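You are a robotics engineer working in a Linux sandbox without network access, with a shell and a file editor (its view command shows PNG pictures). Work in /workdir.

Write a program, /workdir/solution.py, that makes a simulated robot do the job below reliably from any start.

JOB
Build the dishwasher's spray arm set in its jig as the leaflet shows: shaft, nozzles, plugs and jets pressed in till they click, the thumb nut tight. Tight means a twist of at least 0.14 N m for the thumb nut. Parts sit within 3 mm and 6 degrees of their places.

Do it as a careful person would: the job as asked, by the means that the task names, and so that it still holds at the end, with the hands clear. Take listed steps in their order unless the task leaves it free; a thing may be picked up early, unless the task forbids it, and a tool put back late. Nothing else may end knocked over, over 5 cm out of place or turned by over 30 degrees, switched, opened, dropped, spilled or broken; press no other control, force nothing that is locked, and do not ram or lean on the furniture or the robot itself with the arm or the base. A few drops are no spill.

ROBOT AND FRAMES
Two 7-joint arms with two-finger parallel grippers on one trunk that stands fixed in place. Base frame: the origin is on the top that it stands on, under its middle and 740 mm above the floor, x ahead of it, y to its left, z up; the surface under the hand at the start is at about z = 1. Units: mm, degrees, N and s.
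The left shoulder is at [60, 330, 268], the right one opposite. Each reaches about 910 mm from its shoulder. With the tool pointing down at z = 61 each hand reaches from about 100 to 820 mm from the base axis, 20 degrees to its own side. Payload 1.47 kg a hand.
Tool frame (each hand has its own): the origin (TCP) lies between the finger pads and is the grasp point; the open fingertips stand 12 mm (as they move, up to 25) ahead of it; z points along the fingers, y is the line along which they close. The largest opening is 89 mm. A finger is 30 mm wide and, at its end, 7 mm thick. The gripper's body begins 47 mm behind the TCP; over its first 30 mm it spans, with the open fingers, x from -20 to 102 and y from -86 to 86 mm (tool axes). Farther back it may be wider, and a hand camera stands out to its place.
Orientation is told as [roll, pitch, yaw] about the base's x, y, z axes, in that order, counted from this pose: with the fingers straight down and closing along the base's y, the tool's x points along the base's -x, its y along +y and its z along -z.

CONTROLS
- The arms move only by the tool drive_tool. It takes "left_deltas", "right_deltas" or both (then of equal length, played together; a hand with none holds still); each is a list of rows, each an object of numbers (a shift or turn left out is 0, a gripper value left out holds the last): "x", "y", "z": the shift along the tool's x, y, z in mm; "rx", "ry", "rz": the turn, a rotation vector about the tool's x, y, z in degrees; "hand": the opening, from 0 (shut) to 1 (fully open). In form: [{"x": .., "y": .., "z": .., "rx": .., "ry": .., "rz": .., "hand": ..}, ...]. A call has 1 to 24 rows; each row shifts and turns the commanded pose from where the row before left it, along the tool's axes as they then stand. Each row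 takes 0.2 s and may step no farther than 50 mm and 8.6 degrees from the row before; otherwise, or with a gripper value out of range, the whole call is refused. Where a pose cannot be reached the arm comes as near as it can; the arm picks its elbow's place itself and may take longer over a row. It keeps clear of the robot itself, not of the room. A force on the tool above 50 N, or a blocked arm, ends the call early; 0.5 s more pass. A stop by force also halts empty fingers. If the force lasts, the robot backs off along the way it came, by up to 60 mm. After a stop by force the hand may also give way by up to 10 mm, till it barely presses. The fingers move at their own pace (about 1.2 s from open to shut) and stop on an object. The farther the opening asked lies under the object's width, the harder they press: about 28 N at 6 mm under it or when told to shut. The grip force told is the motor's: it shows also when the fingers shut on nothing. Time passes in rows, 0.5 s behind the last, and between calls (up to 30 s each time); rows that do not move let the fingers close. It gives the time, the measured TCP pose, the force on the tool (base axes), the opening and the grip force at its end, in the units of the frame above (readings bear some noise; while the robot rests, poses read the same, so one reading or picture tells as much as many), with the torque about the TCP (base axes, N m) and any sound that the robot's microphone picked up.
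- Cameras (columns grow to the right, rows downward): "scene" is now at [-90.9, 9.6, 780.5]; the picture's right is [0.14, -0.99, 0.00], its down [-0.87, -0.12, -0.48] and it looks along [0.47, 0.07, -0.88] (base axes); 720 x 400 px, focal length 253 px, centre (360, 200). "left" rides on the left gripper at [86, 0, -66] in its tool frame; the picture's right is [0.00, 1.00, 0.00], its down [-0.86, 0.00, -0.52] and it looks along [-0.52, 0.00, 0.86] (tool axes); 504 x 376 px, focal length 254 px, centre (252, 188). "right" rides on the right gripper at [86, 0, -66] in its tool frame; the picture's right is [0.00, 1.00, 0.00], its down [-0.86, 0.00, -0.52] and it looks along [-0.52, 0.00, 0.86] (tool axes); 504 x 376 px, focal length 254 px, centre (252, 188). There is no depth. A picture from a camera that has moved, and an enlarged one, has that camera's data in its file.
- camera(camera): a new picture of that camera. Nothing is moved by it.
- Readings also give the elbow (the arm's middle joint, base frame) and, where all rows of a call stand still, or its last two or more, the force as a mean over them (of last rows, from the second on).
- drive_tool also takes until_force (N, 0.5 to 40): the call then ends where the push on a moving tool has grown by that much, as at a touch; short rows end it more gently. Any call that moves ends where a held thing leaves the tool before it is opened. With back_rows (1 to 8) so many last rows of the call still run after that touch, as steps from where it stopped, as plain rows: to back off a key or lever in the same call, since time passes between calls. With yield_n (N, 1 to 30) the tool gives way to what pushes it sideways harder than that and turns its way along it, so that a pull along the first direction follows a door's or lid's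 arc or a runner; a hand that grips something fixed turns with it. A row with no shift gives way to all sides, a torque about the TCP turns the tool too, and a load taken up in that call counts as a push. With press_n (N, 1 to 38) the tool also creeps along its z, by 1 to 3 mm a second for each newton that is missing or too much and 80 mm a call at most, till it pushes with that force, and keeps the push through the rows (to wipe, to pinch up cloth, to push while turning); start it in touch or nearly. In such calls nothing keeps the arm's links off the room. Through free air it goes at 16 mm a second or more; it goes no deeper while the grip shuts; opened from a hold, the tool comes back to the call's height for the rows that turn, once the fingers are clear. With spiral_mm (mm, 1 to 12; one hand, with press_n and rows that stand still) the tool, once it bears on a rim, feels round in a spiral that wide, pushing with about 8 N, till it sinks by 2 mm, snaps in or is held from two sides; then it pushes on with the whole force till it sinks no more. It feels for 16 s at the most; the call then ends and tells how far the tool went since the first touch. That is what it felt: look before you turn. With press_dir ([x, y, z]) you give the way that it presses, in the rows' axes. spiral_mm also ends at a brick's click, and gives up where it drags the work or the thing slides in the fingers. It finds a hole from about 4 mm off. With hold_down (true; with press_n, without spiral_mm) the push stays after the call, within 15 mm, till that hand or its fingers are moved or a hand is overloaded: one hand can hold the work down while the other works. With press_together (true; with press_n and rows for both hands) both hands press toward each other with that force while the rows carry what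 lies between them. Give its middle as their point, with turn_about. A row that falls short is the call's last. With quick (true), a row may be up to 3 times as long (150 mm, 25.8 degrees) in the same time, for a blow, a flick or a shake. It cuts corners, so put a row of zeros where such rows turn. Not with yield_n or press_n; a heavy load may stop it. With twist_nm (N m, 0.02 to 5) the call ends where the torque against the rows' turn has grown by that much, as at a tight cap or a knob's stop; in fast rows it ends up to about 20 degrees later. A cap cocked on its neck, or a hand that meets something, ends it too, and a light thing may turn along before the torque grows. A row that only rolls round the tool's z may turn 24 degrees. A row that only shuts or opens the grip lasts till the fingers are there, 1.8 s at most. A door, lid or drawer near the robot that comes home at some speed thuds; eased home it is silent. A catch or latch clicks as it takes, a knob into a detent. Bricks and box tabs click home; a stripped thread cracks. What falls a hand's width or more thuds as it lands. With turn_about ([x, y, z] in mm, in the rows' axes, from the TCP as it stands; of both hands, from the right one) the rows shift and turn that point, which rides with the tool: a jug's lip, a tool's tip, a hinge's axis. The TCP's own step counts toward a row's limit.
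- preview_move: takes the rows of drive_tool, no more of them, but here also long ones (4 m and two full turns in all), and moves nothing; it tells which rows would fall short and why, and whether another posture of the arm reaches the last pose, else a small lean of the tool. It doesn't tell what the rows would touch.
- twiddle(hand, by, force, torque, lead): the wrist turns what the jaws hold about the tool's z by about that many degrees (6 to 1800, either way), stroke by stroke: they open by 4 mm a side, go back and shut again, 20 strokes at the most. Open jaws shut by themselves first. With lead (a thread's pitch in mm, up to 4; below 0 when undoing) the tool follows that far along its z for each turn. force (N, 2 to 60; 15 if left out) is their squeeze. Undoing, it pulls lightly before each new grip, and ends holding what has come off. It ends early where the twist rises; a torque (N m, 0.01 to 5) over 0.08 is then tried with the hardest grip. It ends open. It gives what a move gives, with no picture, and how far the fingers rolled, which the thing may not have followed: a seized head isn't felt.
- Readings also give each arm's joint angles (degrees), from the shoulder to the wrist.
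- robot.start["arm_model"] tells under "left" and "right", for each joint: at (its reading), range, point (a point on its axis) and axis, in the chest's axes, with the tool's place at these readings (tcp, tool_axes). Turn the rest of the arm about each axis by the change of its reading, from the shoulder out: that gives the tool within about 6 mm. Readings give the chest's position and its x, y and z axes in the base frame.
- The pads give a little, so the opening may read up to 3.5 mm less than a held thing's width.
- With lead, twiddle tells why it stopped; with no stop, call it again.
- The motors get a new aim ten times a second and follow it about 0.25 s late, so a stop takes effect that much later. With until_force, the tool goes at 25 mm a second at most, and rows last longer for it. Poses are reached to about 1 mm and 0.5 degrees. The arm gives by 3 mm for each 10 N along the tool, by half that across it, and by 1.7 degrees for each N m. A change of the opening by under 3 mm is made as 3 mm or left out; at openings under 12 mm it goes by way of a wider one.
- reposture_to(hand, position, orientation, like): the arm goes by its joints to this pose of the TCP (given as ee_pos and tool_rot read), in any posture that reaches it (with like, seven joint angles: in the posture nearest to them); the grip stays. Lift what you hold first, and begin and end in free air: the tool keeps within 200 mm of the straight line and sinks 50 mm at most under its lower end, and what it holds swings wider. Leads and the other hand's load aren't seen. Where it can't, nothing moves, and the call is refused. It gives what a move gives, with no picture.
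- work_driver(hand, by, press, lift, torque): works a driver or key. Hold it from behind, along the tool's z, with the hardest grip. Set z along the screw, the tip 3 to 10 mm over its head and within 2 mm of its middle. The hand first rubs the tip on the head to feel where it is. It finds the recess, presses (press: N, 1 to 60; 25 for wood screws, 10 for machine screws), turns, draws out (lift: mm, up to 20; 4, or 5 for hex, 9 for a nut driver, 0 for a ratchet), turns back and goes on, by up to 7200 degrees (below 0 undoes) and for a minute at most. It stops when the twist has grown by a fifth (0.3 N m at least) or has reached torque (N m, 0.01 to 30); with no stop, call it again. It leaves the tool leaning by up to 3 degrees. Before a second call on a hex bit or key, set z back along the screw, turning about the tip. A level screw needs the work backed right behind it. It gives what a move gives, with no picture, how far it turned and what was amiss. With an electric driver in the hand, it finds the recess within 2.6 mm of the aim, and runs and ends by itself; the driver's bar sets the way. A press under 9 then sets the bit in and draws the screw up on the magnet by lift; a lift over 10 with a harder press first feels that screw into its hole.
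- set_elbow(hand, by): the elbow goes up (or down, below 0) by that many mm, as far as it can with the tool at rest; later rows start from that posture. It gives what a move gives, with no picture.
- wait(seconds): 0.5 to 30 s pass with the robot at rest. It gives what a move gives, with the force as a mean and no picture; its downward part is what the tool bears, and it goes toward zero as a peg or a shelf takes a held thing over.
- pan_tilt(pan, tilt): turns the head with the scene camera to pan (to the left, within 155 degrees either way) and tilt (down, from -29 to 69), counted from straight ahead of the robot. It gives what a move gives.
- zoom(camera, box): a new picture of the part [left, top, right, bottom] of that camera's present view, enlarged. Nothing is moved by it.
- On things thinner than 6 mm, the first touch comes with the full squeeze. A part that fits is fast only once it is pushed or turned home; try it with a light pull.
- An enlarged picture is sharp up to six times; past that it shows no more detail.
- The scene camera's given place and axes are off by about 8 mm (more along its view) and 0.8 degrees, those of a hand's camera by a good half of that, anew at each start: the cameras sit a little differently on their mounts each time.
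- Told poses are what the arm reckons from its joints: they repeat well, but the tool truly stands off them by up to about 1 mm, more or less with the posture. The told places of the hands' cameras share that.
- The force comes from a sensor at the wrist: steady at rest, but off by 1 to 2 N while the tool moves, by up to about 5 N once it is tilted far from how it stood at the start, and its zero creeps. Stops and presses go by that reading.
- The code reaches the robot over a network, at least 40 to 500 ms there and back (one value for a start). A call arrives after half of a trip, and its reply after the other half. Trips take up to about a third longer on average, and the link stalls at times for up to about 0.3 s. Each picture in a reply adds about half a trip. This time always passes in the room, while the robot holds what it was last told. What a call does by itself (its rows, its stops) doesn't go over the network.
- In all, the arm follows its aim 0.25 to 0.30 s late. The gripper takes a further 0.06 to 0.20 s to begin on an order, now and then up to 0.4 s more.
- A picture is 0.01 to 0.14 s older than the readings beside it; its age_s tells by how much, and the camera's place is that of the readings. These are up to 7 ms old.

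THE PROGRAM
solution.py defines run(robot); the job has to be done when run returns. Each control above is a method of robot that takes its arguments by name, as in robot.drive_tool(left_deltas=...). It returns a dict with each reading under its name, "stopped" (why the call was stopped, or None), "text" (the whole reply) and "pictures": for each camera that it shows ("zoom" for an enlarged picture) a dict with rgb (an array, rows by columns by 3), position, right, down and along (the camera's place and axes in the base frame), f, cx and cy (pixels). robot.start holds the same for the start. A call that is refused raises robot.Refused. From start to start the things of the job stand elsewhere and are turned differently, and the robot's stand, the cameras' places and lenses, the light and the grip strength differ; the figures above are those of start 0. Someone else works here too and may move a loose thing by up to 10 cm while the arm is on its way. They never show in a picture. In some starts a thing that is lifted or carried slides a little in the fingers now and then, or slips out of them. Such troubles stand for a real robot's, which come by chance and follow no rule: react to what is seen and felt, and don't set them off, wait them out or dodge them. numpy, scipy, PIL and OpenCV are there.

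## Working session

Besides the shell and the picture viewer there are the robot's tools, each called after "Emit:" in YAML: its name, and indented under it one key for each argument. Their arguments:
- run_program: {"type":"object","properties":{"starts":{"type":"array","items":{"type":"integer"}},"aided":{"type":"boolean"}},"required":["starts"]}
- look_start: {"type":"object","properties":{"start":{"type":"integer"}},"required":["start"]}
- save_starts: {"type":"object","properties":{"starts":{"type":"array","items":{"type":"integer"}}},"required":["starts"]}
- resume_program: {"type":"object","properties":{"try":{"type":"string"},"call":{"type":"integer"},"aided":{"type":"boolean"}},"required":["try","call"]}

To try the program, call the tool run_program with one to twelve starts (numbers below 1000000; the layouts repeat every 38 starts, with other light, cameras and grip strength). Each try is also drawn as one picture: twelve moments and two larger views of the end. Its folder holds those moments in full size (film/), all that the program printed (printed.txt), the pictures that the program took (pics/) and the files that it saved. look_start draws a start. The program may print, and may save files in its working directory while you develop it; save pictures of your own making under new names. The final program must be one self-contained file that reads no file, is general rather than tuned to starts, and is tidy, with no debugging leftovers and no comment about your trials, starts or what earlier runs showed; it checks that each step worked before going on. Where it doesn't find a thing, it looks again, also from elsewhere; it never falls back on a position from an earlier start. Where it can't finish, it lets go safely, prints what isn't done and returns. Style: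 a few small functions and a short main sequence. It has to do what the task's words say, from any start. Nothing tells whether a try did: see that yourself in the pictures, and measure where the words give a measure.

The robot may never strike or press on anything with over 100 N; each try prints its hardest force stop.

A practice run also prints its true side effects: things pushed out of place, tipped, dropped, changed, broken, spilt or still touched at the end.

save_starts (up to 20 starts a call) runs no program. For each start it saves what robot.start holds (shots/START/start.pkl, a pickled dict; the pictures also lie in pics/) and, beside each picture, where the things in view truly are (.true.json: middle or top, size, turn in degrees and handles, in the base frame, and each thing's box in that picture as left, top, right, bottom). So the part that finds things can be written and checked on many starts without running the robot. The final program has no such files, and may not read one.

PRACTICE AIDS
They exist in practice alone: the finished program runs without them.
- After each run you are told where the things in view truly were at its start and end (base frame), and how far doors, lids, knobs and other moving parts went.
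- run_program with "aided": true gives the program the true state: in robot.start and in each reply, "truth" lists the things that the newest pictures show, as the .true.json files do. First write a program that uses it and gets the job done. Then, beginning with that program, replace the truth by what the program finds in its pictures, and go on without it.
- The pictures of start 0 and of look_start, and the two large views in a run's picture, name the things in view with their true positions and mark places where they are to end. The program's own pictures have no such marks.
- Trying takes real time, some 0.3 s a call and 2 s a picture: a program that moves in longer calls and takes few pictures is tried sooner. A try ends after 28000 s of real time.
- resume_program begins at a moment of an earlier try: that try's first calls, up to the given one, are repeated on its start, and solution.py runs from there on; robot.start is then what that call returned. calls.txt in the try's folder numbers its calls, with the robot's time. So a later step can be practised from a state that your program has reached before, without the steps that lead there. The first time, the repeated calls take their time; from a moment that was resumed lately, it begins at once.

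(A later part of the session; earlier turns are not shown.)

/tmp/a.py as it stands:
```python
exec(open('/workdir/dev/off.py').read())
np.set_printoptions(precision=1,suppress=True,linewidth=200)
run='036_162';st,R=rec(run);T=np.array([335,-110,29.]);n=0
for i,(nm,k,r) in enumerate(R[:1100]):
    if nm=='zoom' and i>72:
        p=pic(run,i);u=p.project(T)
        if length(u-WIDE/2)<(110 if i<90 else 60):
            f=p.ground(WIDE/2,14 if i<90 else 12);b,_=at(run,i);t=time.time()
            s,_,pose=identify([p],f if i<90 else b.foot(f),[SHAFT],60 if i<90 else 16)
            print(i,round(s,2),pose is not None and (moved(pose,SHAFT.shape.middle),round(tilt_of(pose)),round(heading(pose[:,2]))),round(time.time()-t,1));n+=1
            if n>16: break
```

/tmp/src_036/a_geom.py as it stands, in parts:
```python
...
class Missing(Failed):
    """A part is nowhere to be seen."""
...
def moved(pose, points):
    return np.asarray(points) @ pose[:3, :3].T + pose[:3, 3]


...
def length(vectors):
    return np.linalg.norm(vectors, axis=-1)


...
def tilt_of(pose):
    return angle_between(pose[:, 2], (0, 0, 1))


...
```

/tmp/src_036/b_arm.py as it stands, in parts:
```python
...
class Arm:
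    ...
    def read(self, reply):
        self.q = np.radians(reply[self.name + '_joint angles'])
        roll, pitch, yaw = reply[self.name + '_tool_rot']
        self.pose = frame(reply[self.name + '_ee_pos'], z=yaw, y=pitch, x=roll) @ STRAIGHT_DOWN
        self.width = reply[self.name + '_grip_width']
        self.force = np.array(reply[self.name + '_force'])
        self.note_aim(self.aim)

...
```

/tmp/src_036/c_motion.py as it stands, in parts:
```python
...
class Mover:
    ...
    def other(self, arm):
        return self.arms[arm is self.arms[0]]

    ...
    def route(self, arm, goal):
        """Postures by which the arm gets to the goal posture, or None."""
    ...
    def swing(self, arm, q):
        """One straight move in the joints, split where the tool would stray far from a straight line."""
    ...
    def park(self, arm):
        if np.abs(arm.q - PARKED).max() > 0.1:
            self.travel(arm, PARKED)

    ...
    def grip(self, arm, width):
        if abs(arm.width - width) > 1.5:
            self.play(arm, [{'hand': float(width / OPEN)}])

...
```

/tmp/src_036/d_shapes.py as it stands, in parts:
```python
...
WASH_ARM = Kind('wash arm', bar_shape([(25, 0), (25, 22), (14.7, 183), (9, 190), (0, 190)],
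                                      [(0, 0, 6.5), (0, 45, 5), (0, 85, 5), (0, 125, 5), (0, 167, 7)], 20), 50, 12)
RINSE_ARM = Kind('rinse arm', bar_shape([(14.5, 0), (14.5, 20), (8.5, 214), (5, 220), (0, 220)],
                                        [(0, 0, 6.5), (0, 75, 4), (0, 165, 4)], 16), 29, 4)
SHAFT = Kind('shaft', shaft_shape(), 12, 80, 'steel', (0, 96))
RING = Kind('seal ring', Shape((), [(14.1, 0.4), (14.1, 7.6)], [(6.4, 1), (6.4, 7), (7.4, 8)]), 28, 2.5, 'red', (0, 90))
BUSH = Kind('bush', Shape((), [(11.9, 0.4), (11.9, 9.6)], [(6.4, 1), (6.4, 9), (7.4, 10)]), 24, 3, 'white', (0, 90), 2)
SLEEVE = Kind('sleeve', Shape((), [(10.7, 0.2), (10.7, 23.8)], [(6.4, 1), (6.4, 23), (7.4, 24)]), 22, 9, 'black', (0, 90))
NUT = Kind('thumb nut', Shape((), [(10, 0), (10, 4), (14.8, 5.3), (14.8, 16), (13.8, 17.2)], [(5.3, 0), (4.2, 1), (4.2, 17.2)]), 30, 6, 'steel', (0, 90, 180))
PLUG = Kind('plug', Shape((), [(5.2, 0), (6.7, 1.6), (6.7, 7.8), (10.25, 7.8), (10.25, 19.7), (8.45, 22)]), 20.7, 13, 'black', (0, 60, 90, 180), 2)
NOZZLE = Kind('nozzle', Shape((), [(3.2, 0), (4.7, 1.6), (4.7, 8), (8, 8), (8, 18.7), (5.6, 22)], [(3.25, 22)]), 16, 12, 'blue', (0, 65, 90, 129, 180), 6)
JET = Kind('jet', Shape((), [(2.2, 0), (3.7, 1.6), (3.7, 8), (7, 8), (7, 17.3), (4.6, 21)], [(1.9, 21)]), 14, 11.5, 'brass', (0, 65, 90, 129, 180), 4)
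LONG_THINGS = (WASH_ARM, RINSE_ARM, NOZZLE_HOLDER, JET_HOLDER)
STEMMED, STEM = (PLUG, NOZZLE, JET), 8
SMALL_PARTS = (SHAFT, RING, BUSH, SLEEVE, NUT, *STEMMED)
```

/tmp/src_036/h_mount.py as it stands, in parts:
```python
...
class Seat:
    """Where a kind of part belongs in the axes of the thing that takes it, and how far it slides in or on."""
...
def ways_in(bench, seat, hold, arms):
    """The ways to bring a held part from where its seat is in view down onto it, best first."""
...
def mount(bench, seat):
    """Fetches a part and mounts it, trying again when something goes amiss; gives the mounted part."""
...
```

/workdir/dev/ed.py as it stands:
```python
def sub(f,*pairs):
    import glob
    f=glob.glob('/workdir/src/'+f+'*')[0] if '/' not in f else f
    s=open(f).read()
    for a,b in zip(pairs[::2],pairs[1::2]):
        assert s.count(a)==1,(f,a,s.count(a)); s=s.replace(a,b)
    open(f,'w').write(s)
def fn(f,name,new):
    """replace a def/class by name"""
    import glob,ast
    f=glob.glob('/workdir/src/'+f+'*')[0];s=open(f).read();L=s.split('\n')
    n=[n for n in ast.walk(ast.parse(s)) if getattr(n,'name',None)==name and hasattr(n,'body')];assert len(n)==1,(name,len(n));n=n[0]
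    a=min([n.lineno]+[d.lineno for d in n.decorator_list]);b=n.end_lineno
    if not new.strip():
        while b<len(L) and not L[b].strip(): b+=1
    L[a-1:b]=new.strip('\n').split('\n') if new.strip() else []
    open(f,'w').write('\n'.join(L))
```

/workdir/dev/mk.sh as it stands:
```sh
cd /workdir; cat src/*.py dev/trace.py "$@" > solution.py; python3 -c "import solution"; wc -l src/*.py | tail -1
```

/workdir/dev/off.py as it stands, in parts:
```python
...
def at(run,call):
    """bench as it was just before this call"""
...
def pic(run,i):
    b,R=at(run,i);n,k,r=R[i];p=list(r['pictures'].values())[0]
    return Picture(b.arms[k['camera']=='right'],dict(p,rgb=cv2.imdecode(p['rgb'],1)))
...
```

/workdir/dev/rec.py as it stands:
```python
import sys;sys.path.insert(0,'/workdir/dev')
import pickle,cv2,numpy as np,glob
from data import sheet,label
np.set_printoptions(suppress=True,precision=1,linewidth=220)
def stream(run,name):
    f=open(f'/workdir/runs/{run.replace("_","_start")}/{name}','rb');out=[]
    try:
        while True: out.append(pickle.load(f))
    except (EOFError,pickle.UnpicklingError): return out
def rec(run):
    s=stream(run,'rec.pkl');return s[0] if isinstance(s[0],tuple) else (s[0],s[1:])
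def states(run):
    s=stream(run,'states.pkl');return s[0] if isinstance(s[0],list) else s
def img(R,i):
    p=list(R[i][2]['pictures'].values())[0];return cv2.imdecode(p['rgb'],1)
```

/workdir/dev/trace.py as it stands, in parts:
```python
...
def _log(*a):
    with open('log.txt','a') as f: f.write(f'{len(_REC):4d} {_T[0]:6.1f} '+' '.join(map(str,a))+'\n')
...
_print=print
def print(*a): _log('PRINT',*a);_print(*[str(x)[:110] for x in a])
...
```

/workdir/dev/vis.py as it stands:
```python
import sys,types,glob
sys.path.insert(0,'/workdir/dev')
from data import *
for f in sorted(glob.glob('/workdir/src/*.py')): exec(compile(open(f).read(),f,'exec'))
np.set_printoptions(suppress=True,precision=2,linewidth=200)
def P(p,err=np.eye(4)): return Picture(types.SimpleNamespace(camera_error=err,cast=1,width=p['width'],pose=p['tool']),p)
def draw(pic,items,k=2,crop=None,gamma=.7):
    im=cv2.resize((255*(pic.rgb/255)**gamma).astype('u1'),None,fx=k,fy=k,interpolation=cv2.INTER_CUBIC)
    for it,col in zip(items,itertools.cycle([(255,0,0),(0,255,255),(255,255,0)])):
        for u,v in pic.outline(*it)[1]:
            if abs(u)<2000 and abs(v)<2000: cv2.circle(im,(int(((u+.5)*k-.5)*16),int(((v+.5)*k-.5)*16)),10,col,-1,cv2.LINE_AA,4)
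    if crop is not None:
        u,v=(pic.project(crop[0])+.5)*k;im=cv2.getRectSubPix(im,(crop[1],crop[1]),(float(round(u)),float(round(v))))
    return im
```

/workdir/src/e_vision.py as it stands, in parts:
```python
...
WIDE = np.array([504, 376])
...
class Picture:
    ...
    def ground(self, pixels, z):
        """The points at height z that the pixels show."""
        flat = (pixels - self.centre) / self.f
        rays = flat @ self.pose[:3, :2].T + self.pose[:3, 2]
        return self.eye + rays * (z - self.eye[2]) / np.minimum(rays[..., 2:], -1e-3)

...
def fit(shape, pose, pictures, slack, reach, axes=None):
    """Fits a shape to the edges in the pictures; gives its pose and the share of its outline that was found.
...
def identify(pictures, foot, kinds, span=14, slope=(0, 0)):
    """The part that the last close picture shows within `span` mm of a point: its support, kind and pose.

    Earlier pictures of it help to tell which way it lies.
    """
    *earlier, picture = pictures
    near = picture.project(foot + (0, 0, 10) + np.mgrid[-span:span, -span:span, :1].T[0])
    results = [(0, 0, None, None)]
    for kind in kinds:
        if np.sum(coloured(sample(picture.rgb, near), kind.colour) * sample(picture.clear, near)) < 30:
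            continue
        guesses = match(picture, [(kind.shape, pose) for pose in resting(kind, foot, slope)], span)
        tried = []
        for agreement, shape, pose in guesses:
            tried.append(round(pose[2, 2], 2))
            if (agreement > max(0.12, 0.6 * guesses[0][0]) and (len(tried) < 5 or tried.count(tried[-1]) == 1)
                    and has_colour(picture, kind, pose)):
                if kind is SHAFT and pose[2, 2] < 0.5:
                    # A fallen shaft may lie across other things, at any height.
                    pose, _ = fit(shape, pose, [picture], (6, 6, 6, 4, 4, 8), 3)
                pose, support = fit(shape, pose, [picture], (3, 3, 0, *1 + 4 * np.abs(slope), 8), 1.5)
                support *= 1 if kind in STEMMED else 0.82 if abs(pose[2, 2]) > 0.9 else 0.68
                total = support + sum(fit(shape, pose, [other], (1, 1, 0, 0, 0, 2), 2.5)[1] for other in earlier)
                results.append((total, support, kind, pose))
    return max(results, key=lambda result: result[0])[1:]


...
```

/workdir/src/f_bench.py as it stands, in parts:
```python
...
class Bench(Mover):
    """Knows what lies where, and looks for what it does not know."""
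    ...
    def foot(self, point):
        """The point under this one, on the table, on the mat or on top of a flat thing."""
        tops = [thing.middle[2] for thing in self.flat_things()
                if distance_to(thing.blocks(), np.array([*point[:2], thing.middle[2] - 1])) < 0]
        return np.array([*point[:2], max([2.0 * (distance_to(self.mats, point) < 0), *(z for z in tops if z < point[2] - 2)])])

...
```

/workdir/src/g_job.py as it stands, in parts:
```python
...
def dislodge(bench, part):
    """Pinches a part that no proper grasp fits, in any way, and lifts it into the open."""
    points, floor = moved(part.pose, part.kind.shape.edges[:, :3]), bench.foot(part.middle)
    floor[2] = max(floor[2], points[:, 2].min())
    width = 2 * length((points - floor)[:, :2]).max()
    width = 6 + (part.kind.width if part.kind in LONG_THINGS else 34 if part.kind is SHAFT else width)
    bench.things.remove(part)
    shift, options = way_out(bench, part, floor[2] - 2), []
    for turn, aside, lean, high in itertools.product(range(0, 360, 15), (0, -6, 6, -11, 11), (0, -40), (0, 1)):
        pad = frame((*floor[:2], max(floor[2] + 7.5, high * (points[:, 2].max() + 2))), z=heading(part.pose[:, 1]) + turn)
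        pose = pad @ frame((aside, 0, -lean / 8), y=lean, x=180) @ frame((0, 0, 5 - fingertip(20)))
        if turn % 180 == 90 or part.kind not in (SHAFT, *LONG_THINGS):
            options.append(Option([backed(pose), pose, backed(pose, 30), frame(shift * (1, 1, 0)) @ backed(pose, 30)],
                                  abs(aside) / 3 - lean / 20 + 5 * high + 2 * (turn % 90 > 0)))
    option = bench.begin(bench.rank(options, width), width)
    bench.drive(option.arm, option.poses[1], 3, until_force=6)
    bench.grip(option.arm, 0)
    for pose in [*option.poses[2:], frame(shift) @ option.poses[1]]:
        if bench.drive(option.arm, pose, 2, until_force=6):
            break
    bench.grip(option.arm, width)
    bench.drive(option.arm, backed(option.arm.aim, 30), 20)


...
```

```bash
cd /workdir && cat > /tmp/e.py <<'E'
import sys;sys.path.insert(0,'/workdir/dev')
from ed import *
sub('e_','''                if kind is SHAFT and pose[2, 2] < 0.5:
                    # A fallen shaft may lie across other things, at any height.
                    pose, _ = fit(shape, pose, [picture], (6, 6, 6, 4, 4, 8), 3)
''','''                # A fallen shaft may lie across other things, at any height.
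                for reach in (3, 3, 2) if kind is SHAFT and pose[2, 2] < 0.5 else ():
                    pose, _ = fit(shape, pose, [picture], (6, 6, 8, 4, 4, 8), reach)
''')
sub('g_',"if turn % 180 == 90 or part.kind not in (SHAFT, *LONG_THINGS):","if part.kind not in (SHAFT, *LONG_THINGS) or turn % 180 == 90 * (part.kind is SHAFT):")
E
python3 /tmp/e.py; python3 /tmp/a.py | cut -c1-70; cat > /tmp/b.py <<'E'
exec(open('/workdir/dev/off.py').read())
np.set_printoptions(precision=0,suppress=True,linewidth=200)
for run,top in (('036_162',330),('036_158',70),('036_171',70),('036_153',70),('036_170',60)):
  st,R=rec(run);n=0
  for i,(nm,k,r) in enumerate(R[:top]):
    if nm=='zoom':
        p=pic(run,i);f=p.ground(WIDE/2,12);b,_=at(run,i);n+=1
        srch=R[i-1][0]=='reposture_to'
        s,_,pose=identify([p],b.foot(f+(0,0,20*srch)),[SHAFT],60 if srch else 16)
        if s>.33 and tilt_of(pose)>20 and length((moved(pose,SHAFT.shape.middle)-(332,-108,0))[:2])>12: print(run,i,srch,round(s,2),moved(pose,SHAFT.shape.middle),round(tilt_of(pose)))
  print(run,n)
E
time python3 /tmp/b.py
```

```text
80 0.46 (array([ 328.4, -108.8,   20. ]), 94, -132) 1.3
89 0.54 (array([ 332.7, -107.9,   25.7]), 90, -131) 1.2
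204 0.5 (array([ 332.2, -106.3,   26. ]), 90, -130) 0.8
236 0.53 (array([ 329.7, -114.2,   20.5]), 93, -131) 0.9
241 0.59 (array([ 333.3, -108.3,   28.9]), 90, -130) 0.8
263 0.47 (array([ 336.7, -110.5,    9.4]), 96, -132) 0.9
405 0.57 (array([ 334.3, -107.9,   27.3]), 90, -131) 0.9
558 0.37 (array([ 332.2, -115.2,   30.5]), 94, -134) 0.9
770 0.49 (array([ 333.3, -108.2,   27.8]), 91, -131) 1.0
788 0.57 (array([ 331.6, -107.9,   25.2]), 90, -131) 0.9
894 0.51 (array([ 328.6, -110.4,   13.2]), 95, -131) 1.0
927 0.25 (array([317.9, -73.6,  17. ]), 1, -26) 1.0
954 0.46 (array([ 323.6, -109.3,   13.6]), 94, -132) 0.9
1085 0.54 (array([ 332.3, -109.6,   26.6]), 92, -131) 0.8
1098 0.17 (array([ 363.8, -104.2,    6.2]), 102, -126) 0.9
036_162 33 False 0.34 [ 471. -197.   58.] 97
036_162 55 False 0.38 [332. 128.  19.] 119
036_162 76 True 0.37 [381. -70.  44.] 99
036_162 166 False 0.33 [476. 208.   5.] 89
036_162 166
036_158 29 False 0.38 [ 445. -157.   -6.] 90
036_158 37 False 0.39 [408. 221.  21.] 90
036_158 45 False 0.33 [ 390. -465.   19.] 93
036_158 37
036_171 47 False 0.41 [310. 152.  18.] 90
036_171 52 False 0.46 [319. 147.  17.] 90
036_171 50
036_153 47
036_170 42 False 0.33 [472.  68.  10.] 107
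036_170 40
real	5m17.545s
user	5m14.930s
sys	0m0.654s
```

```bash
cd /workdir && python3 - <<'E'
import sys;sys.path.insert(0,'/workdir/dev')
from ed import *
sub('e_',"# A fallen shaft may lie across other things, at any height.","# A shaft that is sought after a fall may lie across other things, at any height.","if kind is SHAFT and pose[2, 2] < 0.5 else ()","if list(kinds) == [SHAFT] and pose[2, 2] < 0.5 else ()")
E
ls dev; for r in 024 025 026 027 028 029 030 034; do d=$(ls -d runs/${r}_start* | head -1); echo $r $(ls -d runs/${r}_start* | wc -l) $(sed -n '/^    _print(.real/,$p' $d/solution.py | wc -l); done; d=$(ls -d runs/029_start* | head -1); sed -n '/^    _print(.real/,$p' $d/solution.py; grep -h -B1 "slipped out" runs/03[1-6]*/log.txt | grep -E "repos|drive" | awk '{print $3,$4,$5,$6,$7,$8}' | cut -c1-40 | tr '\n' ';';  grep -h "slipped out" runs/03[1-6]*/log.txt | awk '{print $6}' | sort | uniq -c | tr '\n' ' '
```

```text
aims.py
alltruth.py
ba.pkl
ba.py
base0.py
cal.pkl
data.py
ed.py
evalaim.py
evalfalse.py
evalhold.py
evalid.py
evalseek.py
fake.py
kin0.py
lg.sh
man0.py
meas.py
mk.sh
near.sh
off.py
plates.pkl
presses.py
rec.py
sb.sh
seated.py
slides.py
st0.py
survey0.py
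survey1.py
trace.py
track.py
truth.py
vis.py
024 6 2
025 12 2
026 1 31
027 1 27
028 1 2
029 12 2
030 1 30
034 5 18
    _print('real',round(_tm.time()-t),'cpu',round(_tm.process_time()-c),'calls',len(_REC))
    _pk.dump(_ST,open('states.pkl','wb'));open('log.txt','w').write('\n'.join(_LOG)+'\n');_pk.dump((robot.start,_REC),open('rec.pkl','wb'))
drive r [ 540.3 -430.1 86.5];repos l [469.6 181.1 146.5] [;repos l [342.8 0.7 184.4] [;drive r [275.2 231.9 96.9] [;drive l [537. 661.8 99. ];drive l [ 422.8 -241.9 57.6];repos r [211.3 110.1 227.3] [;drive r {'until_force': 3} [250.9 78.;repos l [505.9 97.7 244.9] [;drive r [ 103.9 -124.4 91.1];drive l [259.9 328.8 97.6] [-0.1;drive l [524.6 49.8 93.4] [-0.1;repos r [ 614.2 -471.8 85.2];drive r [ 648.5 -501.4 53.5];repos r [367.5 -66. 166.1] [;repos r [450.2 -69.3 219.2] [;      2 bush       3 jet       1 nozzle       2 plug       1 rinse       1 shaft       1 sleeve       2 thumb       3 wash 
```

```bash
cd /workdir && cat > dev/stress.py <<'E'

# ======== STRESS: drop parts on the way
_rng=np.random.default_rng(int(np.asarray(0)))
_DROP={}
_line_up=line_up
def line_up(bench,arm,seat):
    u=_DROP.pop(seat.kind,None)
    if u is not None:
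        for o in ways_in(bench,seat,arm.hold,[arm]):
            bench.park(bench.other(arm));way=bench.route(arm,o.q)
            if way: break
        way=[arm.q,*way];L=np.cumsum([0,*[length(b-a) for a,b in zip(way,way[1:])]]);k=np.searchsorted(L,u*L[-1]*0.9999)
        for q in [*way[1:k],way[k-1]+(way[k]-way[k-1])*(u*L[-1]-L[k-1])/(L[k]-L[k-1])]: bench.swing(arm,q)
        _log('DROP',seat.kind.name,round(u,2),(arm.pose@arm.hold)[:3,3])
        bench.grip(arm,seat.kind.width+10);bench.grip(arm,0)
    _line_up(bench,arm,seat)
_N=[0];_look=Bench.look
def _capped(b,*a,**k):
    if len(_REC)-_N[0]>330: raise Missing('CAP')
    return _look(b,*a,**k)
Bench.look=_capped
def print(*a):
    _log('PRINT',*a)
    if 'Not done' in a[0]: _print(a[0][:50])
def build(bench):
    rng=np.random.default_rng(int(abs(bench.robot.start['pictures']['left']['f']*1000)+abs(bench.jig.pose[1,3])))
    for kind in (*SMALL_PARTS,WASH_ARM,RINSE_ARM):
        if rng.random()<{WASH_ARM:.3,RINSE_ARM:.4,SHAFT:.5}.get(kind,.55): _DROP[kind]=min(1,rng.uniform(.45,1.05))
    def go(seat):
        _N[0]=len(_REC)
        try: return mount(bench,seat)
        except Failed as f:
            if seat.kind not in STEMMED: raise
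            print(f'Not done: {f}')
    shaft=go(Seat(SHAFT,bench.jig,(0,0,14),12))
    stack=lambda kind,h:go(Seat(kind,shaft,(0,0,h),123-h))
    fill=lambda kind,bar,y:go(Seat(kind,bar,(0,y,bar.kind.shape.height-STEM),STEM))
    stack(RING,20);stack(BUSH,28);w=stack(WASH_ARM,38)
    for kind,y in ((PLUG,167),(NOZZLE,85)):
        if kind in _DROP: fill(kind,w,y*rng.choice([-1,1]))
    stack(SLEEVE,58);r=stack(RINSE_ARM,82)
    if JET in _DROP: fill(JET,r,rng.choice([-75,75,165,-165]))
    if NUT in _DROP: stack(BUSH,98);stack(NUT,108)
E
sh dev/mk.sh dev/stress.py; cp -r src /tmp/src_037; python3 -c "import solution"
```

```text
 1625 total
```

Emit:
run_program:
  starts: [190,192,194,195,197,198,199,200,201,203,204,205]
  aided: true

```text
start 190: the program ran to its end; ended at 830 s after 423 calls; force stops 0; side effects: none; picture: runs/037_start190/film.png
truly, at the start (base frame, mm): seal ring middle [529.0, -312.0, 6.0], turned 58.0 degrees; bearing bush middle [518.0, 10.0, 7.0], turned 95.0 degrees; bearing bush middle [251.0, -132.0, 7.0], turned 85.0 degrees; spacer sleeve middle [159.0, -113.0, 12.0], turned -77.0 degrees; wash arm middle [274.0, 102.0, 12.0], turned -88.0 degrees; rinse arm middle [461.0, 132.0, 10.0], turned -94.0 degrees; arm shaft middle [494.0, -186.0, 64.0], turned 48.0 degrees; flush plug middle [498.0, 498.0, 13.0], turned -82.0 degrees; flush plug middle [542.0, 553.0, 13.0], turned 170.0 degrees; wash nozzle middle [303.0, 355.0, 13.0], turned -81.0 degrees; wash nozzle middle [518.0, 351.0, 13.0], turned 98.0 degrees; wash nozzle middle [108.0, 242.0, 11.0], turned -116.0 degrees; wash nozzle middle [231.0, 411.0, 13.0], turned -54.0 degrees; wash nozzle middle [305.0, 520.0, 13.0], turned -53.0 degrees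; wash nozzle middle [603.0, 410.0, 11.0], turned 142.0 degrees; rinse jet middle [440.0, -124.0, 13.0], turned 57.0 degrees
truly, at the end (base frame, mm): bearing bush middle [251.0, -132.0, 7.0], turned 85.0 degrees; spacer sleeve middle [370.0, 130.0, 84.0], turned -1.0 degrees; wash arm middle [370.0, 131.0, 62.0], turned -90.0 degrees; rinse arm middle [370.0, 131.0, 104.0], turned -90.0 degrees; arm shaft middle [369.0, 130.0, 76.0], turned 91.0 degrees; wash nozzle middle [108.0, 242.0, 11.0], turned -116.0 degrees; rinse jet middle [440.0, -124.0, 13.0], turned 57.0 degrees; rinse jet middle [399.0, -172.0, 13.0], turned -16.0 degrees; rinse jet middle [548.0, -122.0, 11.0], turned 82.0 degrees; rinse jet middle [138.0, 46.0, 11.0], turned 108.0 degrees; thumb nut middle [117.0, -4.0, 9.0], turned -114.0 degrees
real 1984 cpu 223 MB 317

start 192: the program ran to its end; ended at 974 s after 535 calls; force stops 0; side effects: none; picture: runs/037_start192/film.png
truly, at the start (base frame, mm): seal ring middle [218.0, -20.0, 6.0], turned -76.0 degrees; bearing bush middle [622.0, 51.0, 5.0], turned -67.0 degrees; bearing bush middle [462.0, -116.0, 7.0], turned -53.0 degrees; spacer sleeve middle [272.0, 24.0, 14.0], turned 100.0 degrees; wash arm middle [284.0, 303.0, 12.0], turned -90.0 degrees; rinse arm middle [471.0, 343.0, 10.0], turned 92.0 degrees; arm shaft middle [133.0, 209.0, 62.0], turned 111.0 degrees; flush plug middle [297.0, 619.0, 13.0], turned 63.0 degrees; flush plug middle [134.0, 568.0, 11.0], turned -113.0 degrees; wash nozzle middle [134.0, 492.0, 11.0], turned -142.0 degrees; wash nozzle middle [195.0, 557.0, 11.0], turned 61.0 degrees; wash nozzle middle [225.0, 431.0, 13.0], turned -48.0 degrees; wash nozzle middle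 [348.0, 794.0, 8.0], turned 173.0 degrees; wash nozzle middle [265.0, 582.0, 13.0], turned 113.0 degrees; wash nozzle middle [534.0, 634.0, 13.0], turned -134.0 degrees; rinse jet middle [489.0, 76.0, 13.0], turned -121.0 degrees
truly, at the end (base frame, mm): bearing bush middle [462.0, -116.0, 7.0], turned -53.0 degrees; spacer sleeve middle [369.0, 330.0, 84.0], turned -172.0 degrees; wash arm middle [369.0, 329.0, 62.0], turned -90.0 degrees; rinse arm middle [369.0, 331.0, 104.0], turned 90.0 degrees; arm shaft middle [369.0, 330.0, 76.0], turned 90.0 degrees; flush plug middle [297.0, 619.0, 13.0], turned 63.0 degrees; wash nozzle middle [368.0, 414.0, 75.0], turned 23.0 degrees; rinse jet middle [191.0, -44.0, 7.0], turned -100.0 degrees; rinse jet middle [149.0, 36.0, 11.0], turned -162.0 degrees; rinse jet middle [489.0, 76.0, 13.0], turned -121.0 degrees; rinse jet middle [602.0, 115.0, 11.0], turned 42.0 degrees; thumb nut middle [515.0, -67.0, 11.0], turned -85.0 degrees
real 2282 cpu 288 MB 306

start 194: the program ran to its end; ended at 1567 s after 838 calls; force stops 0; side effects: arm nut is still touched; picture: runs/037_start194/film.png
truly, at the start (base frame, mm): seal ring middle [238.0, -69.0, 6.0], turned 110.0 degrees; bearing bush middle [441.0, -197.0, 7.0], turned 51.0 degrees; spacer sleeve middle [568.0, -135.0, 12.0], turned 80.0 degrees; wash arm middle [240.0, 172.0, 12.0], turned -97.0 degrees; rinse arm middle [508.0, 75.0, 10.0], turned -87.0 degrees; arm shaft middle [655.0, -154.0, 62.0], turned -163.0 degrees; flush plug middle [378.0, 519.0, 13.0], turned 170.0 degrees; flush plug middle [627.0, 422.0, 11.0], turned 72.0 degrees; wash nozzle middle [438.0, 366.0, 13.0], turned -105.0 degrees; wash nozzle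 middle [454.0, 263.0, 13.0], turned 129.0 degrees; wash nozzle middle [505.0, 468.0, 13.0], turned 4.0 degrees; wash nozzle middle [471.0, 583.0, 11.0], turned -148.0 degrees; rinse jet middle [539.0, -207.0, 13.0], turned 4.0 degrees; rinse jet middle [286.0, -162.0, 13.0], turned 149.0 degrees; rinse jet middle [154.0, -34.0, 11.0], turned 115.0 degrees; rinse jet middle [228.0, -177.0, 13.0], turned -100.0 degrees
truly, at the end (base frame, mm): bearing bush middle [370.0, 130.0, 117.0], turned -60.0 degrees; spacer sleeve middle [369.0, 130.0, 84.0], turned 87.0 degrees; wash arm middle [369.0, 130.0, 62.0], turned -90.0 degrees; rinse arm middle [370.0, 129.0, 104.0], turned -90.0 degrees; arm shaft middle [370.0, 130.0, 76.0], turned -91.0 degrees; flush plug middle [368.0, 297.0, 75.0], turned 139.0 degrees; flush plug middle [430.0, 345.0, 13.0], turned 90.0 degrees; wash nozzle middle [438.0, 366.0, 13.0], turned -105.0 degrees; wash nozzle middle [108.0, 438.0, 11.0], turned -52.0 degrees; wash nozzle middle [505.0, 468.0, 13.0], turned 4.0 degrees; wash nozzle middle [471.0, 583.0, 11.0], turned -148.0 degrees; wash nozzle middle [172.0, 418.0, 11.0], turned -176.0 degrees; thumb nut middle [124.0, -195.0, 68.0], turned 71.0 degrees; jet holder middle [379.0, -262.0, 10.0], turned -90.0 degrees; cover grid middle [312.0, -453.0, 17.0], turned -90.0 degrees; spray arm jig middle [370.0, 130.0, 55.0], turned -90.0 degrees
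Not done: the jet and the parts after it are not m
~~~^^^^^^^^^^^^^^^^^^
  File "solution.py", line 1492, in set_in
    line_up(bench, arm, seat)
    ~~~~~~~^^^^^^^^^^^^^^^^^^
  File "solution.py", line 1703, in line_up
    way=[arm.q,*way];L=np.cumsum([0,*[length(b-a) for a,b in zip(way,way[1:])]]);k=np.searchsorted(L,u*L[-1]*0.9999)
                ^^^
UnboundLocalError: cannot access local variable 'way' where it is not associated with a value

real 3191 cpu 329 MB 394

start 195: the program ran to its end; ended at 1216 s after 558 calls; force stops 0; side effects: none; picture: runs/037_start195/film.png
truly, at the start (base frame, mm): seal ring middle [549.0, -376.0, 5.0], turned -56.0 degrees; bearing bush middle [456.0, -270.0, 7.0], turned 6.0 degrees; wash arm middle [214.0, 24.0, 12.0], turned 78.0 degrees; rinse arm middle [471.0, 31.0, 10.0], turned -91.0 degrees; arm shaft middle [387.0, -269.0, 64.0], turned -55.0 degrees; flush plug middle [558.0, 436.0, 11.0], turned 108.0 degrees; flush plug middle [316.0, 443.0, 13.0], turned 173.0 degrees; wash nozzle middle [559.0, 323.0, 11.0], turned -99.0 degrees; wash nozzle middle [579.0, 287.0, 11.0], turned -31.0 degrees; wash nozzle middle [390.0, 429.0, 13.0], turned 7.0 degrees; rinse jet middle [604.0, -245.0, 11.0], turned 9.0 degrees; rinse jet middle [523.0, -423.0, 13.0], turned -151.0 degrees; rinse jet middle [250.0, -231.0, 13.0], turned 165.0 degrees; rinse jet middle [301.0, -245.0, 13.0], turned 115.0 degrees; thumb nut middle [480.0, -223.0, 11.0], turned 72.0 degrees; nozzle holder middle [379.0, 350.0, 10.0], turned -90.0 degrees
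truly, at the end (base frame, mm): spacer sleeve middle [370.0, 30.0, 84.0], turned -84.0 degrees; wash arm middle [369.0, 31.0, 62.0], turned 90.0 degrees; rinse arm middle [370.0, 31.0, 104.0], turned -90.0 degrees; arm shaft middle [369.0, 30.0, 76.0], turned 0.0 degrees; flush plug middle [435.0, -122.0, 13.0], turned 141.0 degrees; wash nozzle middle [559.0, 323.0, 11.0], turned -99.0 degrees; wash nozzle middle [579.0, 287.0, 11.0], turned -31.0 degrees; wash nozzle middle [390.0, 429.0, 13.0], turned 7.0 degrees; wash nozzle middle [203.0, 414.0, 11.0], turned 96.0 degrees; wash nozzle middle [264.0, 290.0, 13.0], turned 91.0 degrees; wash nozzle middle [274.0, 253.0, 13.0], turned 171.0 degrees; rinse jet middle [370.0, -44.0, 115.0], turned 165.0 degrees
real 2518 cpu 304 MB 382

start 197: the program ran to its end; ended at 833 s after 399 calls; force stops 0; side effects: none; picture: runs/037_start197/film.png
truly, at the start (base frame, mm): seal ring middle [197.0, -73.0, 4.0], turned -86.0 degrees; bearing bush middle [338.0, -347.0, 7.0], turned -152.0 degrees; bearing bush middle [522.0, -335.0, 7.0], turned 174.0 degrees; spacer sleeve middle [446.0, -347.0, 14.0], turned -35.0 degrees; wash arm middle [278.0, -101.0, 12.0], turned -93.0 degrees; rinse arm middle [471.0, -80.0, 10.0], turned -93.0 degrees; arm shaft middle [641.0, -369.0, 62.0], turned 103.0 degrees; flush plug middle [403.0, 374.0, 11.0], turned 71.0 degrees; flush plug middle [236.0, 159.0, 13.0], turned -118.0 degrees; wash nozzle middle [469.0, 166.0, 10.0], turned 70.0 degrees; wash nozzle middle [499.0, 188.0, 13.0], turned -61.0 degrees; wash nozzle middle [197.0, 262.0, 11.0], turned -158.0 degrees; wash nozzle middle [155.0, 217.0, 11.0], turned -154.0 degrees; wash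 nozzle middle [144.0, -50.0, 11.0], turned 139.0 degrees; wash nozzle middle [568.0, 196.0, 11.0], turned -163.0 degrees; rinse jet middle [261.0, -353.0, 13.0], turned 47.0 degrees
truly, at the end (base frame, mm): seal ring middle [197.0, -73.0, 4.0], turned -86.0 degrees; bearing bush middle [338.0, -347.0, 7.0], turned -152.0 degrees; bearing bush middle [522.0, -335.0, 7.0], turned 174.0 degrees; spacer sleeve middle [446.0, -347.0, 14.0], turned -35.0 degrees; wash arm middle [278.0, -101.0, 12.0], turned -93.0 degrees; rinse arm middle [471.0, -80.0, 10.0], turned -93.0 degrees; arm shaft middle [433.0, -9.0, 15.0], turned 10.0 degrees; flush plug middle [403.0, 374.0, 11.0], turned 71.0 degrees; flush plug middle [236.0, 159.0, 13.0], turned -118.0 degrees; wash nozzle middle [197.0, 262.0, 11.0], turned -158.0 degrees; wash nozzle middle [155.0, 217.0, 11.0], turned -154.0 degrees; wash nozzle middle [144.0, -50.0, 11.0], turned 139.0 degrees; rinse jet middle [224.0, -482.0, 13.0], turned -147.0 degrees; rinse jet middle [206.0, -299.0, 11.0], turned -68.0 degrees; rinse jet middle [261.0, -353.0, 13.0], turned 47.0 degrees; thumb nut middle [94.0, -174.0, 9.0], turned 101.0 degrees
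Not done: the shaft and the parts after it are not
real 2160 cpu 446 MB 298

start 198: the program ran to its end; ended at 1839 s after 806 calls; force stops 0; side effects: none; picture: runs/037_start198/film.png
truly, at the start (base frame, mm): seal ring middle [455.0, -417.0, 6.0], turned 32.0 degrees; bearing bush middle [635.0, -233.0, 5.0], turned 35.0 degrees; bearing bush middle [449.0, -291.0, 7.0], turned -22.0 degrees; spacer sleeve middle [177.0, -217.0, 12.0], turned -10.0 degrees; wash arm middle [267.0, 49.0, 12.0], turned -87.0 degrees; rinse arm middle [478.0, 56.0, 10.0], turned 81.0 degrees; arm shaft middle [271.0, -226.0, 64.0], turned 108.0 degrees; flush plug middle [475.0, 330.0, 12.0], turned 88.0 degrees; flush plug middle [594.0, 323.0, 11.0], turned -177.0 degrees; wash nozzle middle [196.0, 331.0, 11.0], turned -23.0 degrees; wash nozzle middle [286.0, 431.0, 13.0], turned -174.0 degrees; wash nozzle middle [128.0, 244.0, 11.0], turned -170.0 degrees; wash nozzle middle [599.0, 363.0, 11.0], turned -9.0 degrees; wash nozzle middle [572.0, 446.0, 11.0], turned -65.0 degrees; wash nozzle middle [524.0, 322.0, 13.0], turned -5.0 degrees; rinse jet middle [601.0, -297.0, 11.0], turned 158.0 degrees
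truly, at the end (base frame, mm): bearing bush middle [369.0, 30.0, 117.0], turned -97.0 degrees; spacer sleeve middle [369.0, 31.0, 84.0], turned 19.0 degrees; wash arm middle [370.0, 31.0, 62.0], turned -90.0 degrees; rinse arm middle [369.0, 31.0, 104.0], turned 90.0 degrees; arm shaft middle [369.0, 30.0, 76.0], turned 90.0 degrees; flush plug middle [370.0, -136.0, 75.0], turned 77.0 degrees; flush plug middle [541.0, -188.0, 12.0], turned -98.0 degrees; wash nozzle middle [370.0, -54.0, 75.0], turned -8.0 degrees; wash nozzle middle [286.0, 431.0, 13.0], turned -174.0 degrees; wash nozzle middle [128.0, 244.0, 11.0], turned -170.0 degrees; wash nozzle middle [599.0, 363.0, 11.0], turned -9.0 degrees; wash nozzle middle [572.0, 446.0, 11.0], turned -65.0 degrees; wash nozzle middle [388.0, -33.0, 22.0], turned -43.0 degrees; rinse jet middle [369.0, 196.0, 115.0], turned -128.0 degrees; rinse jet middle [301.0, -288.0, 13.0], turned 120.0 degrees; rinse jet middle [149.0, -57.0, 11.0], turned 107.0 degrees
real 3622 cpu 363 MB 293

start 199: the program ran to its end; ended at 891 s after 275 calls; force stops 0; side effects: none; picture: runs/037_start199/film.png
truly, at the start (base frame, mm): seal ring middle [510.0, -346.0, 4.0], turned -170.0 degrees; bearing bush middle [391.0, -310.0, 7.0], turned 113.0 degrees; spacer sleeve middle [315.0, -259.0, 14.0], turned -18.0 degrees; wash arm middle [173.0, -16.0, 12.0], turned -91.0 degrees; rinse arm middle [396.0, 63.0, 10.0], turned -89.0 degrees; arm shaft middle [514.0, -229.0, 62.0], turned 142.0 degrees; flush plug middle [466.0, 349.0, 11.0], turned -133.0 degrees; flush plug middle [324.0, 284.0, 13.0], turned -128.0 degrees; wash nozzle middle [94.0, 217.0, 11.0], turned -156.0 degrees; wash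 nozzle middle [132.0, 249.0, 13.0], turned 143.0 degrees; wash nozzle middle [348.0, 241.0, 13.0], turned -180.0 degrees; wash nozzle middle [219.0, 446.0, 13.0], turned 87.0 degrees; rinse jet middle [342.0, -107.0, 13.0], turned -155.0 degrees; rinse jet middle [414.0, -182.0, 13.0], turned 23.0 degrees; rinse jet middle [529.0, -292.0, 7.0], turned -7.0 degrees; rinse jet middle [116.0, -71.0, 13.0], turned -77.0 degrees
truly, at the end (base frame, mm): seal ring middle [436.0, -159.0, 8.0], turned 70.0 degrees; bearing bush middle [70.0, 27.0, 5.0], turned -180.0 degrees; bearing bush middle [391.0, -310.0, 7.0], turned 113.0 degrees; spacer sleeve middle [315.0, -259.0, 14.0], turned -18.0 degrees; wash arm middle [173.0, -16.0, 12.0], turned -91.0 degrees; rinse arm middle [396.0, 63.0, 10.0], turned -89.0 degrees; arm shaft middle [269.0, 30.0, 76.0], turned -179.0 degrees; flush plug middle [466.0, 349.0, 11.0], turned -133.0 degrees; flush plug middle [324.0, 284.0, 13.0], turned -128.0 degrees; wash nozzle middle [94.0, 217.0, 11.0], turned -156.0 degrees; wash nozzle middle [132.0, 249.0, 13.0], turned 143.0 degrees; wash nozzle middle [348.0, 241.0, 13.0], turned -180.0 degrees; wash nozzle middle [219.0, 446.0, 13.0], turned 87.0 degrees; rinse jet middle [342.0, -107.0, 13.0], turned -155.0 degrees; rinse jet middle [414.0, -182.0, 13.0], turned 23.0 degrees; rinse jet middle [529.0, -292.0, 7.0], turned -7.0 degrees
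Not done: the seal ring and the parts after it are
real 2207 cpu 545 MB 287

start 200: the program ran to its end; ended at 584 s after 276 calls; force stops 0; side effects: arm nozzle is still touched; picture: runs/037_start200/film.png
truly, at the start (base frame, mm): seal ring middle [213.0, -344.0, 6.0], turned -108.0 degrees; bearing bush middle [264.0, -262.0, 7.0], turned -61.0 degrees; bearing bush middle [331.0, -399.0, 7.0], turned 14.0 degrees; wash arm middle [267.0, -12.0, 12.0], turned -90.0 degrees; rinse arm middle [482.0, -67.0, 10.0], turned -100.0 degrees; arm shaft middle [511.0, -328.0, 64.0], turned -148.0 degrees; flush plug middle [200.0, 40.0, 11.0], turned -132.0 degrees; flush plug middle [484.0, 203.0, 13.0], turned -143.0 degrees; wash nozzle middle [129.0, 205.0, 11.0], turned 87.0 degrees; wash nozzle middle [342.0, 319.0, 13.0], turned -41.0 degrees; wash nozzle middle [555.0, 252.0, 11.0], turned 93.0 degrees; wash nozzle middle [279.0, 393.0, 11.0], turned -173.0 degrees; wash nozzle middle [186.0, 215.0, 11.0], turned 160.0 degrees; wash nozzle middle [144.0, 163.0, 11.0], turned -64.0 degrees; rinse jet middle [265.0, -363.0, 13.0], turned 7.0 degrees; rinse jet middle [138.0, -224.0, 11.0], turned 65.0 degrees
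truly, at the end (base frame, mm): bearing bush middle [175.0, -272.0, 5.0], turned -74.0 degrees; wash arm middle [369.0, -71.0, 62.0], turned -90.0 degrees; rinse arm middle [482.0, -67.0, 10.0], turned -100.0 degrees; arm shaft middle [369.0, -70.0, 76.0], turned -90.0 degrees; flush plug middle [368.0, -238.0, 75.0], turned -132.0 degrees; flush plug middle [542.0, -164.0, 13.0], turned 35.0 degrees; wash nozzle middle [129.0, 205.0, 11.0], turned 87.0 degrees; wash nozzle middle [555.0, 252.0, 11.0], turned 93.0 degrees; wash nozzle middle [279.0, 393.0, 11.0], turned -173.0 degrees; wash nozzle middle [186.0, 215.0, 11.0], turned 160.0 degrees; wash nozzle middle [144.0, 163.0, 72.0], turned -64.0 degrees; rinse jet middle [265.0, -363.0, 13.0], turned 7.0 degrees; rinse jet middle [138.0, -224.0, 11.0], turned 65.0 degrees; rinse jet middle [215.0, -197.0, 13.0], turned -45.0 degrees; thumb nut middle [632.0, -459.0, 9.0], turned 63.0 degrees; nozzle holder middle [379.0, 250.0, 10.0], turned -90.0 degrees
~~~^^^^^^^^^^^^^^^^^^
  File "solution.py", line 1492, in set_in
    line_up(bench, arm, seat)
    ~~~~~~~^^^^^^^^^^^^^^^^^^
  File "solution.py", line 1703, in line_up
    way=[arm.q,*way];L=np.cumsum([0,*[length(b-a) for a,b in zip(way,way[1:])]]);k=np.searchsorted(L,u*L[-1]*0.9999)
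                ^^^
UnboundLocalError: cannot access local variable 'way' where it is not associated with a value

real 1381 cpu 174 MB 297

start 201: the program ran to its end; ended at 1533 s after 928 calls; force stops 0; side effects: none; picture: runs/037_start201/film.png
truly, at the start (base frame, mm): seal ring middle [104.0, 71.0, 4.0], turned 177.0 degrees; bearing bush middle [196.0, -200.0, 5.0], turned -128.0 degrees; bearing bush middle [563.0, -236.0, 5.0], turned 174.0 degrees; spacer sleeve middle [455.0, -184.0, 14.0], turned 156.0 degrees; wash arm middle [277.0, 128.0, 12.0], turned -93.0 degrees; rinse arm middle [491.0, 97.0, 10.0], turned -92.0 degrees; arm shaft middle [393.0, -159.0, 64.0], turned -142.0 degrees; flush plug middle [186.0, 262.0, 11.0], turned -158.0 degrees; wash nozzle middle [413.0, 495.0, 13.0], turned -165.0 degrees; wash nozzle middle [458.0, 508.0, 13.0], turned 159.0 degrees; wash nozzle middle [323.0, 439.0, 21.0], turned 46.0 degrees; wash nozzle middle [576.0, 461.0, 11.0], turned -116.0 degrees; wash nozzle middle [381.0, 560.0, 11.0], turned -77.0 degrees; rinse jet middle [444.0, 69.0, 13.0], turned 89.0 degrees; thumb nut middle [173.0, 175.0, 9.0], turned -125.0 degrees; spray arm jig middle [369.0, 130.0, 55.0], turned -90.0 degrees
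truly, at the end (base frame, mm): bearing bush middle [369.0, 130.0, 117.0], turned -110.0 degrees; wash arm middle [370.0, 129.0, 62.0], turned -90.0 degrees; rinse arm middle [369.0, 131.0, 104.0], turned -90.0 degrees; arm shaft middle [369.0, 130.0, 76.0], turned 180.0 degrees; wash nozzle middle [141.0, 429.0, 11.0], turned 178.0 degrees; rinse jet middle [158.0, -43.0, 11.0], turned 110.0 degrees; rinse jet middle [242.0, -145.0, 13.0], turned 155.0 degrees; thumb nut middle [536.0, 359.0, 17.0], turned -95.0 degrees
Not done: the thumb nut and the parts after it are
real 3269 cpu 451 MB 298

start 203: the program ran to its end; ended at 672 s after 439 calls; force stops 0; side effects: none; picture: runs/037_start203/film.png
truly, at the start (base frame, mm): seal ring middle [120.0, -187.0, 4.0], turned 14.0 degrees; bearing bush middle [416.0, -406.0, 7.0], turned 74.0 degrees; bearing bush middle [275.0, -284.0, 7.0], turned -77.0 degrees; spacer sleeve middle [108.0, -70.0, 12.0], turned 80.0 degrees; wash arm middle [227.0, 50.0, 12.0], turned -88.0 degrees; rinse arm middle [401.0, -4.0, 10.0], turned -88.0 degrees; arm shaft middle [229.0, -231.0, 64.0], turned 178.0 degrees; flush plug middle [201.0, 281.0, 13.0], turned -145.0 degrees; flush plug middle [562.0, 343.0, 11.0], turned -83.0 degrees; wash nozzle middle [474.0, 470.0, 11.0], turned -145.0 degrees; wash nozzle middle [511.0, 345.0, 8.0], turned 89.0 degrees; wash nozzle middle [480.0, 292.0, 13.0], turned 126.0 degrees; wash nozzle middle [442.0, 275.0, 13.0], turned 20.0 degrees; wash nozzle middle [560.0, 427.0, 11.0], turned 135.0 degrees; wash nozzle middle [148.0, 333.0, 11.0], turned -144.0 degrees; rinse jet middle [340.0, -255.0, 13.0], turned -126.0 degrees
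truly, at the end (base frame, mm): seal ring middle [291.0, 65.0, 24.0], turned -95.0 degrees; bearing bush middle [416.0, -406.0, 7.0], turned 74.0 degrees; bearing bush middle [275.0, -284.0, 7.0], turned -77.0 degrees; spacer sleeve middle [108.0, -70.0, 12.0], turned 80.0 degrees; wash arm middle [227.0, 50.0, 12.0], turned -88.0 degrees; rinse arm middle [401.0, -4.0, 10.0], turned -88.0 degrees; arm shaft middle [319.0, 30.0, 76.0], turned 90.0 degrees; flush plug middle [201.0, 281.0, 13.0], turned -145.0 degrees; flush plug middle [562.0, 343.0, 11.0], turned -83.0 degrees; rinse jet middle [340.0, -255.0, 13.0], turned -126.0 degrees; rinse jet middle [374.0, -403.0, 7.0], turned -124.0 degrees; thumb nut middle [209.0, -293.0, 11.0], turned -86.0 degrees
Not done: the seal ring and the parts after it are
real 1901 cpu 310 MB 282

start 204: the program ran to its end; ended at 888 s after 398 calls; force stops 0; side effects: none; picture: runs/037_start204/film.png
truly, at the start (base frame, mm): seal ring middle [198.0, -177.0, 5.0], turned 36.0 degrees; bearing bush middle [120.0, -98.0, 5.0], turned 105.0 degrees; bearing bush middle [258.0, -157.0, 7.0], turned -80.0 degrees; spacer sleeve middle [323.0, -242.0, 14.0], turned 25.0 degrees; wash arm middle [192.0, 183.0, 11.0], turned 80.0 degrees; rinse arm middle [494.0, 33.0, 10.0], turned -96.0 degrees; arm shaft middle [563.0, -345.0, 63.0], turned -163.0 degrees; flush plug middle [386.0, 471.0, 11.0], turned 139.0 degrees; flush plug middle [283.0, 148.0, 13.0], turned -102.0 degrees; wash nozzle middle [295.0, 467.0, 11.0], turned -128.0 degrees; wash nozzle middle [433.0, 132.0, 13.0], turned -8.0 degrees; wash nozzle middle [329.0, 279.0, 13.0], turned -4.0 degrees; wash nozzle middle [601.0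, 274.0, 11.0], turned 46.0 degrees; wash nozzle middle [298.0, 503.0, 11.0], turned -92.0 degrees; wash nozzle middle [504.0, 340.0, 13.0], turned 165.0 degrees; rinse jet middle [513.0, -305.0, 13.0], turned 44.0 degrees
truly, at the end (base frame, mm): seal ring middle [198.0, -177.0, 5.0], turned 36.0 degrees; bearing bush middle [120.0, -98.0, 5.0], turned 105.0 degrees; bearing bush middle [258.0, -157.0, 7.0], turned -80.0 degrees; spacer sleeve middle [323.0, -242.0, 14.0], turned 25.0 degrees; wash arm middle [192.0, 183.0, 11.0], turned 80.0 degrees; rinse arm middle [494.0, 33.0, 10.0], turned -96.0 degrees; arm shaft middle [311.0, 30.0, 22.0], turned -89.0 degrees; flush plug middle [386.0, 471.0, 11.0], turned 139.0 degrees; flush plug middle [283.0, 148.0, 13.0], turned -102.0 degrees; wash nozzle middle [433.0, 132.0, 13.0], turned -8.0 degrees; wash nozzle middle [329.0, 279.0, 13.0], turned -4.0 degrees; thumb nut middle [497.0, -251.0, 11.0], turned 145.0 degrees
Not done: the shaft and the parts after it are not
real 2153 cpu 395 MB 294

start 205: the program ran to its end; ended at 1014 s after 560 calls; force stops 0; side effects: none; picture: runs/037_start205/film.png
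truly, at the start (base frame, mm): seal ring middle [525.0, -183.0, 6.0], turned -170.0 degrees; bearing bush middle [106.0, -261.0, 5.0], turned 100.0 degrees; bearing bush middle [267.0, -162.0, 7.0], turned 77.0 degrees; spacer sleeve middle [236.0, -85.0, 14.0], turned -167.0 degrees; wash arm middle [221.0, 141.0, 12.0], turned 71.0 degrees; rinse arm middle [465.0, 39.0, 10.0], turned -91.0 degrees; arm shaft middle [473.0, -244.0, 64.0], turned -25.0 degrees; flush plug middle [343.0, 334.0, 13.0], turned 177.0 degrees; flush plug middle [533.0, 527.0, 11.0], turned 85.0 degrees; wash nozzle middle [514.0, 250.0, 13.0], turned 5.0 degrees; wash nozzle middle [529.0, 436.0, 13.0], turned -83.0 degrees; wash nozzle middle [525.0, 284.0, 13.0], turned -13.0 degrees; wash nozzle middle [400.0, 491.0, 10.0], turned 180.0 degrees; wash nozzle middle [457.0, 337.0, 13.0], turned -33.0 degrees; rinse jet middle [422.0, -233.0, 13.0], turned -140.0 degrees; rinse jet middle [585.0, -185.0, 11.0], turned 13.0 degrees
truly, at the end (base frame, mm): bearing bush middle [350.0, -35.0, 19.0], turned 103.0 degrees; spacer sleeve middle [369.0, 81.0, 84.0], turned 179.0 degrees; wash arm middle [370.0, 80.0, 62.0], turned 90.0 degrees; rinse arm middle [369.0, 80.0, 104.0], turned -90.0 degrees; arm shaft middle [369.0, 80.0, 76.0], turned 1.0 degrees; flush plug middle [343.0, 334.0, 13.0], turned 177.0 degrees; flush plug middle [533.0, 527.0, 11.0], turned 85.0 degrees; wash nozzle middle [514.0, 250.0, 13.0], turned 5.0 degrees; wash nozzle middle [529.0, 436.0, 13.0], turned -83.0 degrees; wash nozzle middle [525.0, 284.0, 13.0], turned -13.0 degrees; wash nozzle middle [400.0, 491.0, 10.0], turned 180.0 degrees; wash nozzle middle [457.0, 337.0, 13.0], turned -33.0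 degrees; rinse jet middle [422.0, -233.0, 13.0], turned -140.0 degrees; rinse jet middle [144.0, -86.0, 11.0], turned 67.0 degrees; thumb nut middle [369.0, -186.0, 11.0], turned 110.0 degrees
Not done: the bush and the parts after it are not 
real 2254 cpu 323 MB 291
```

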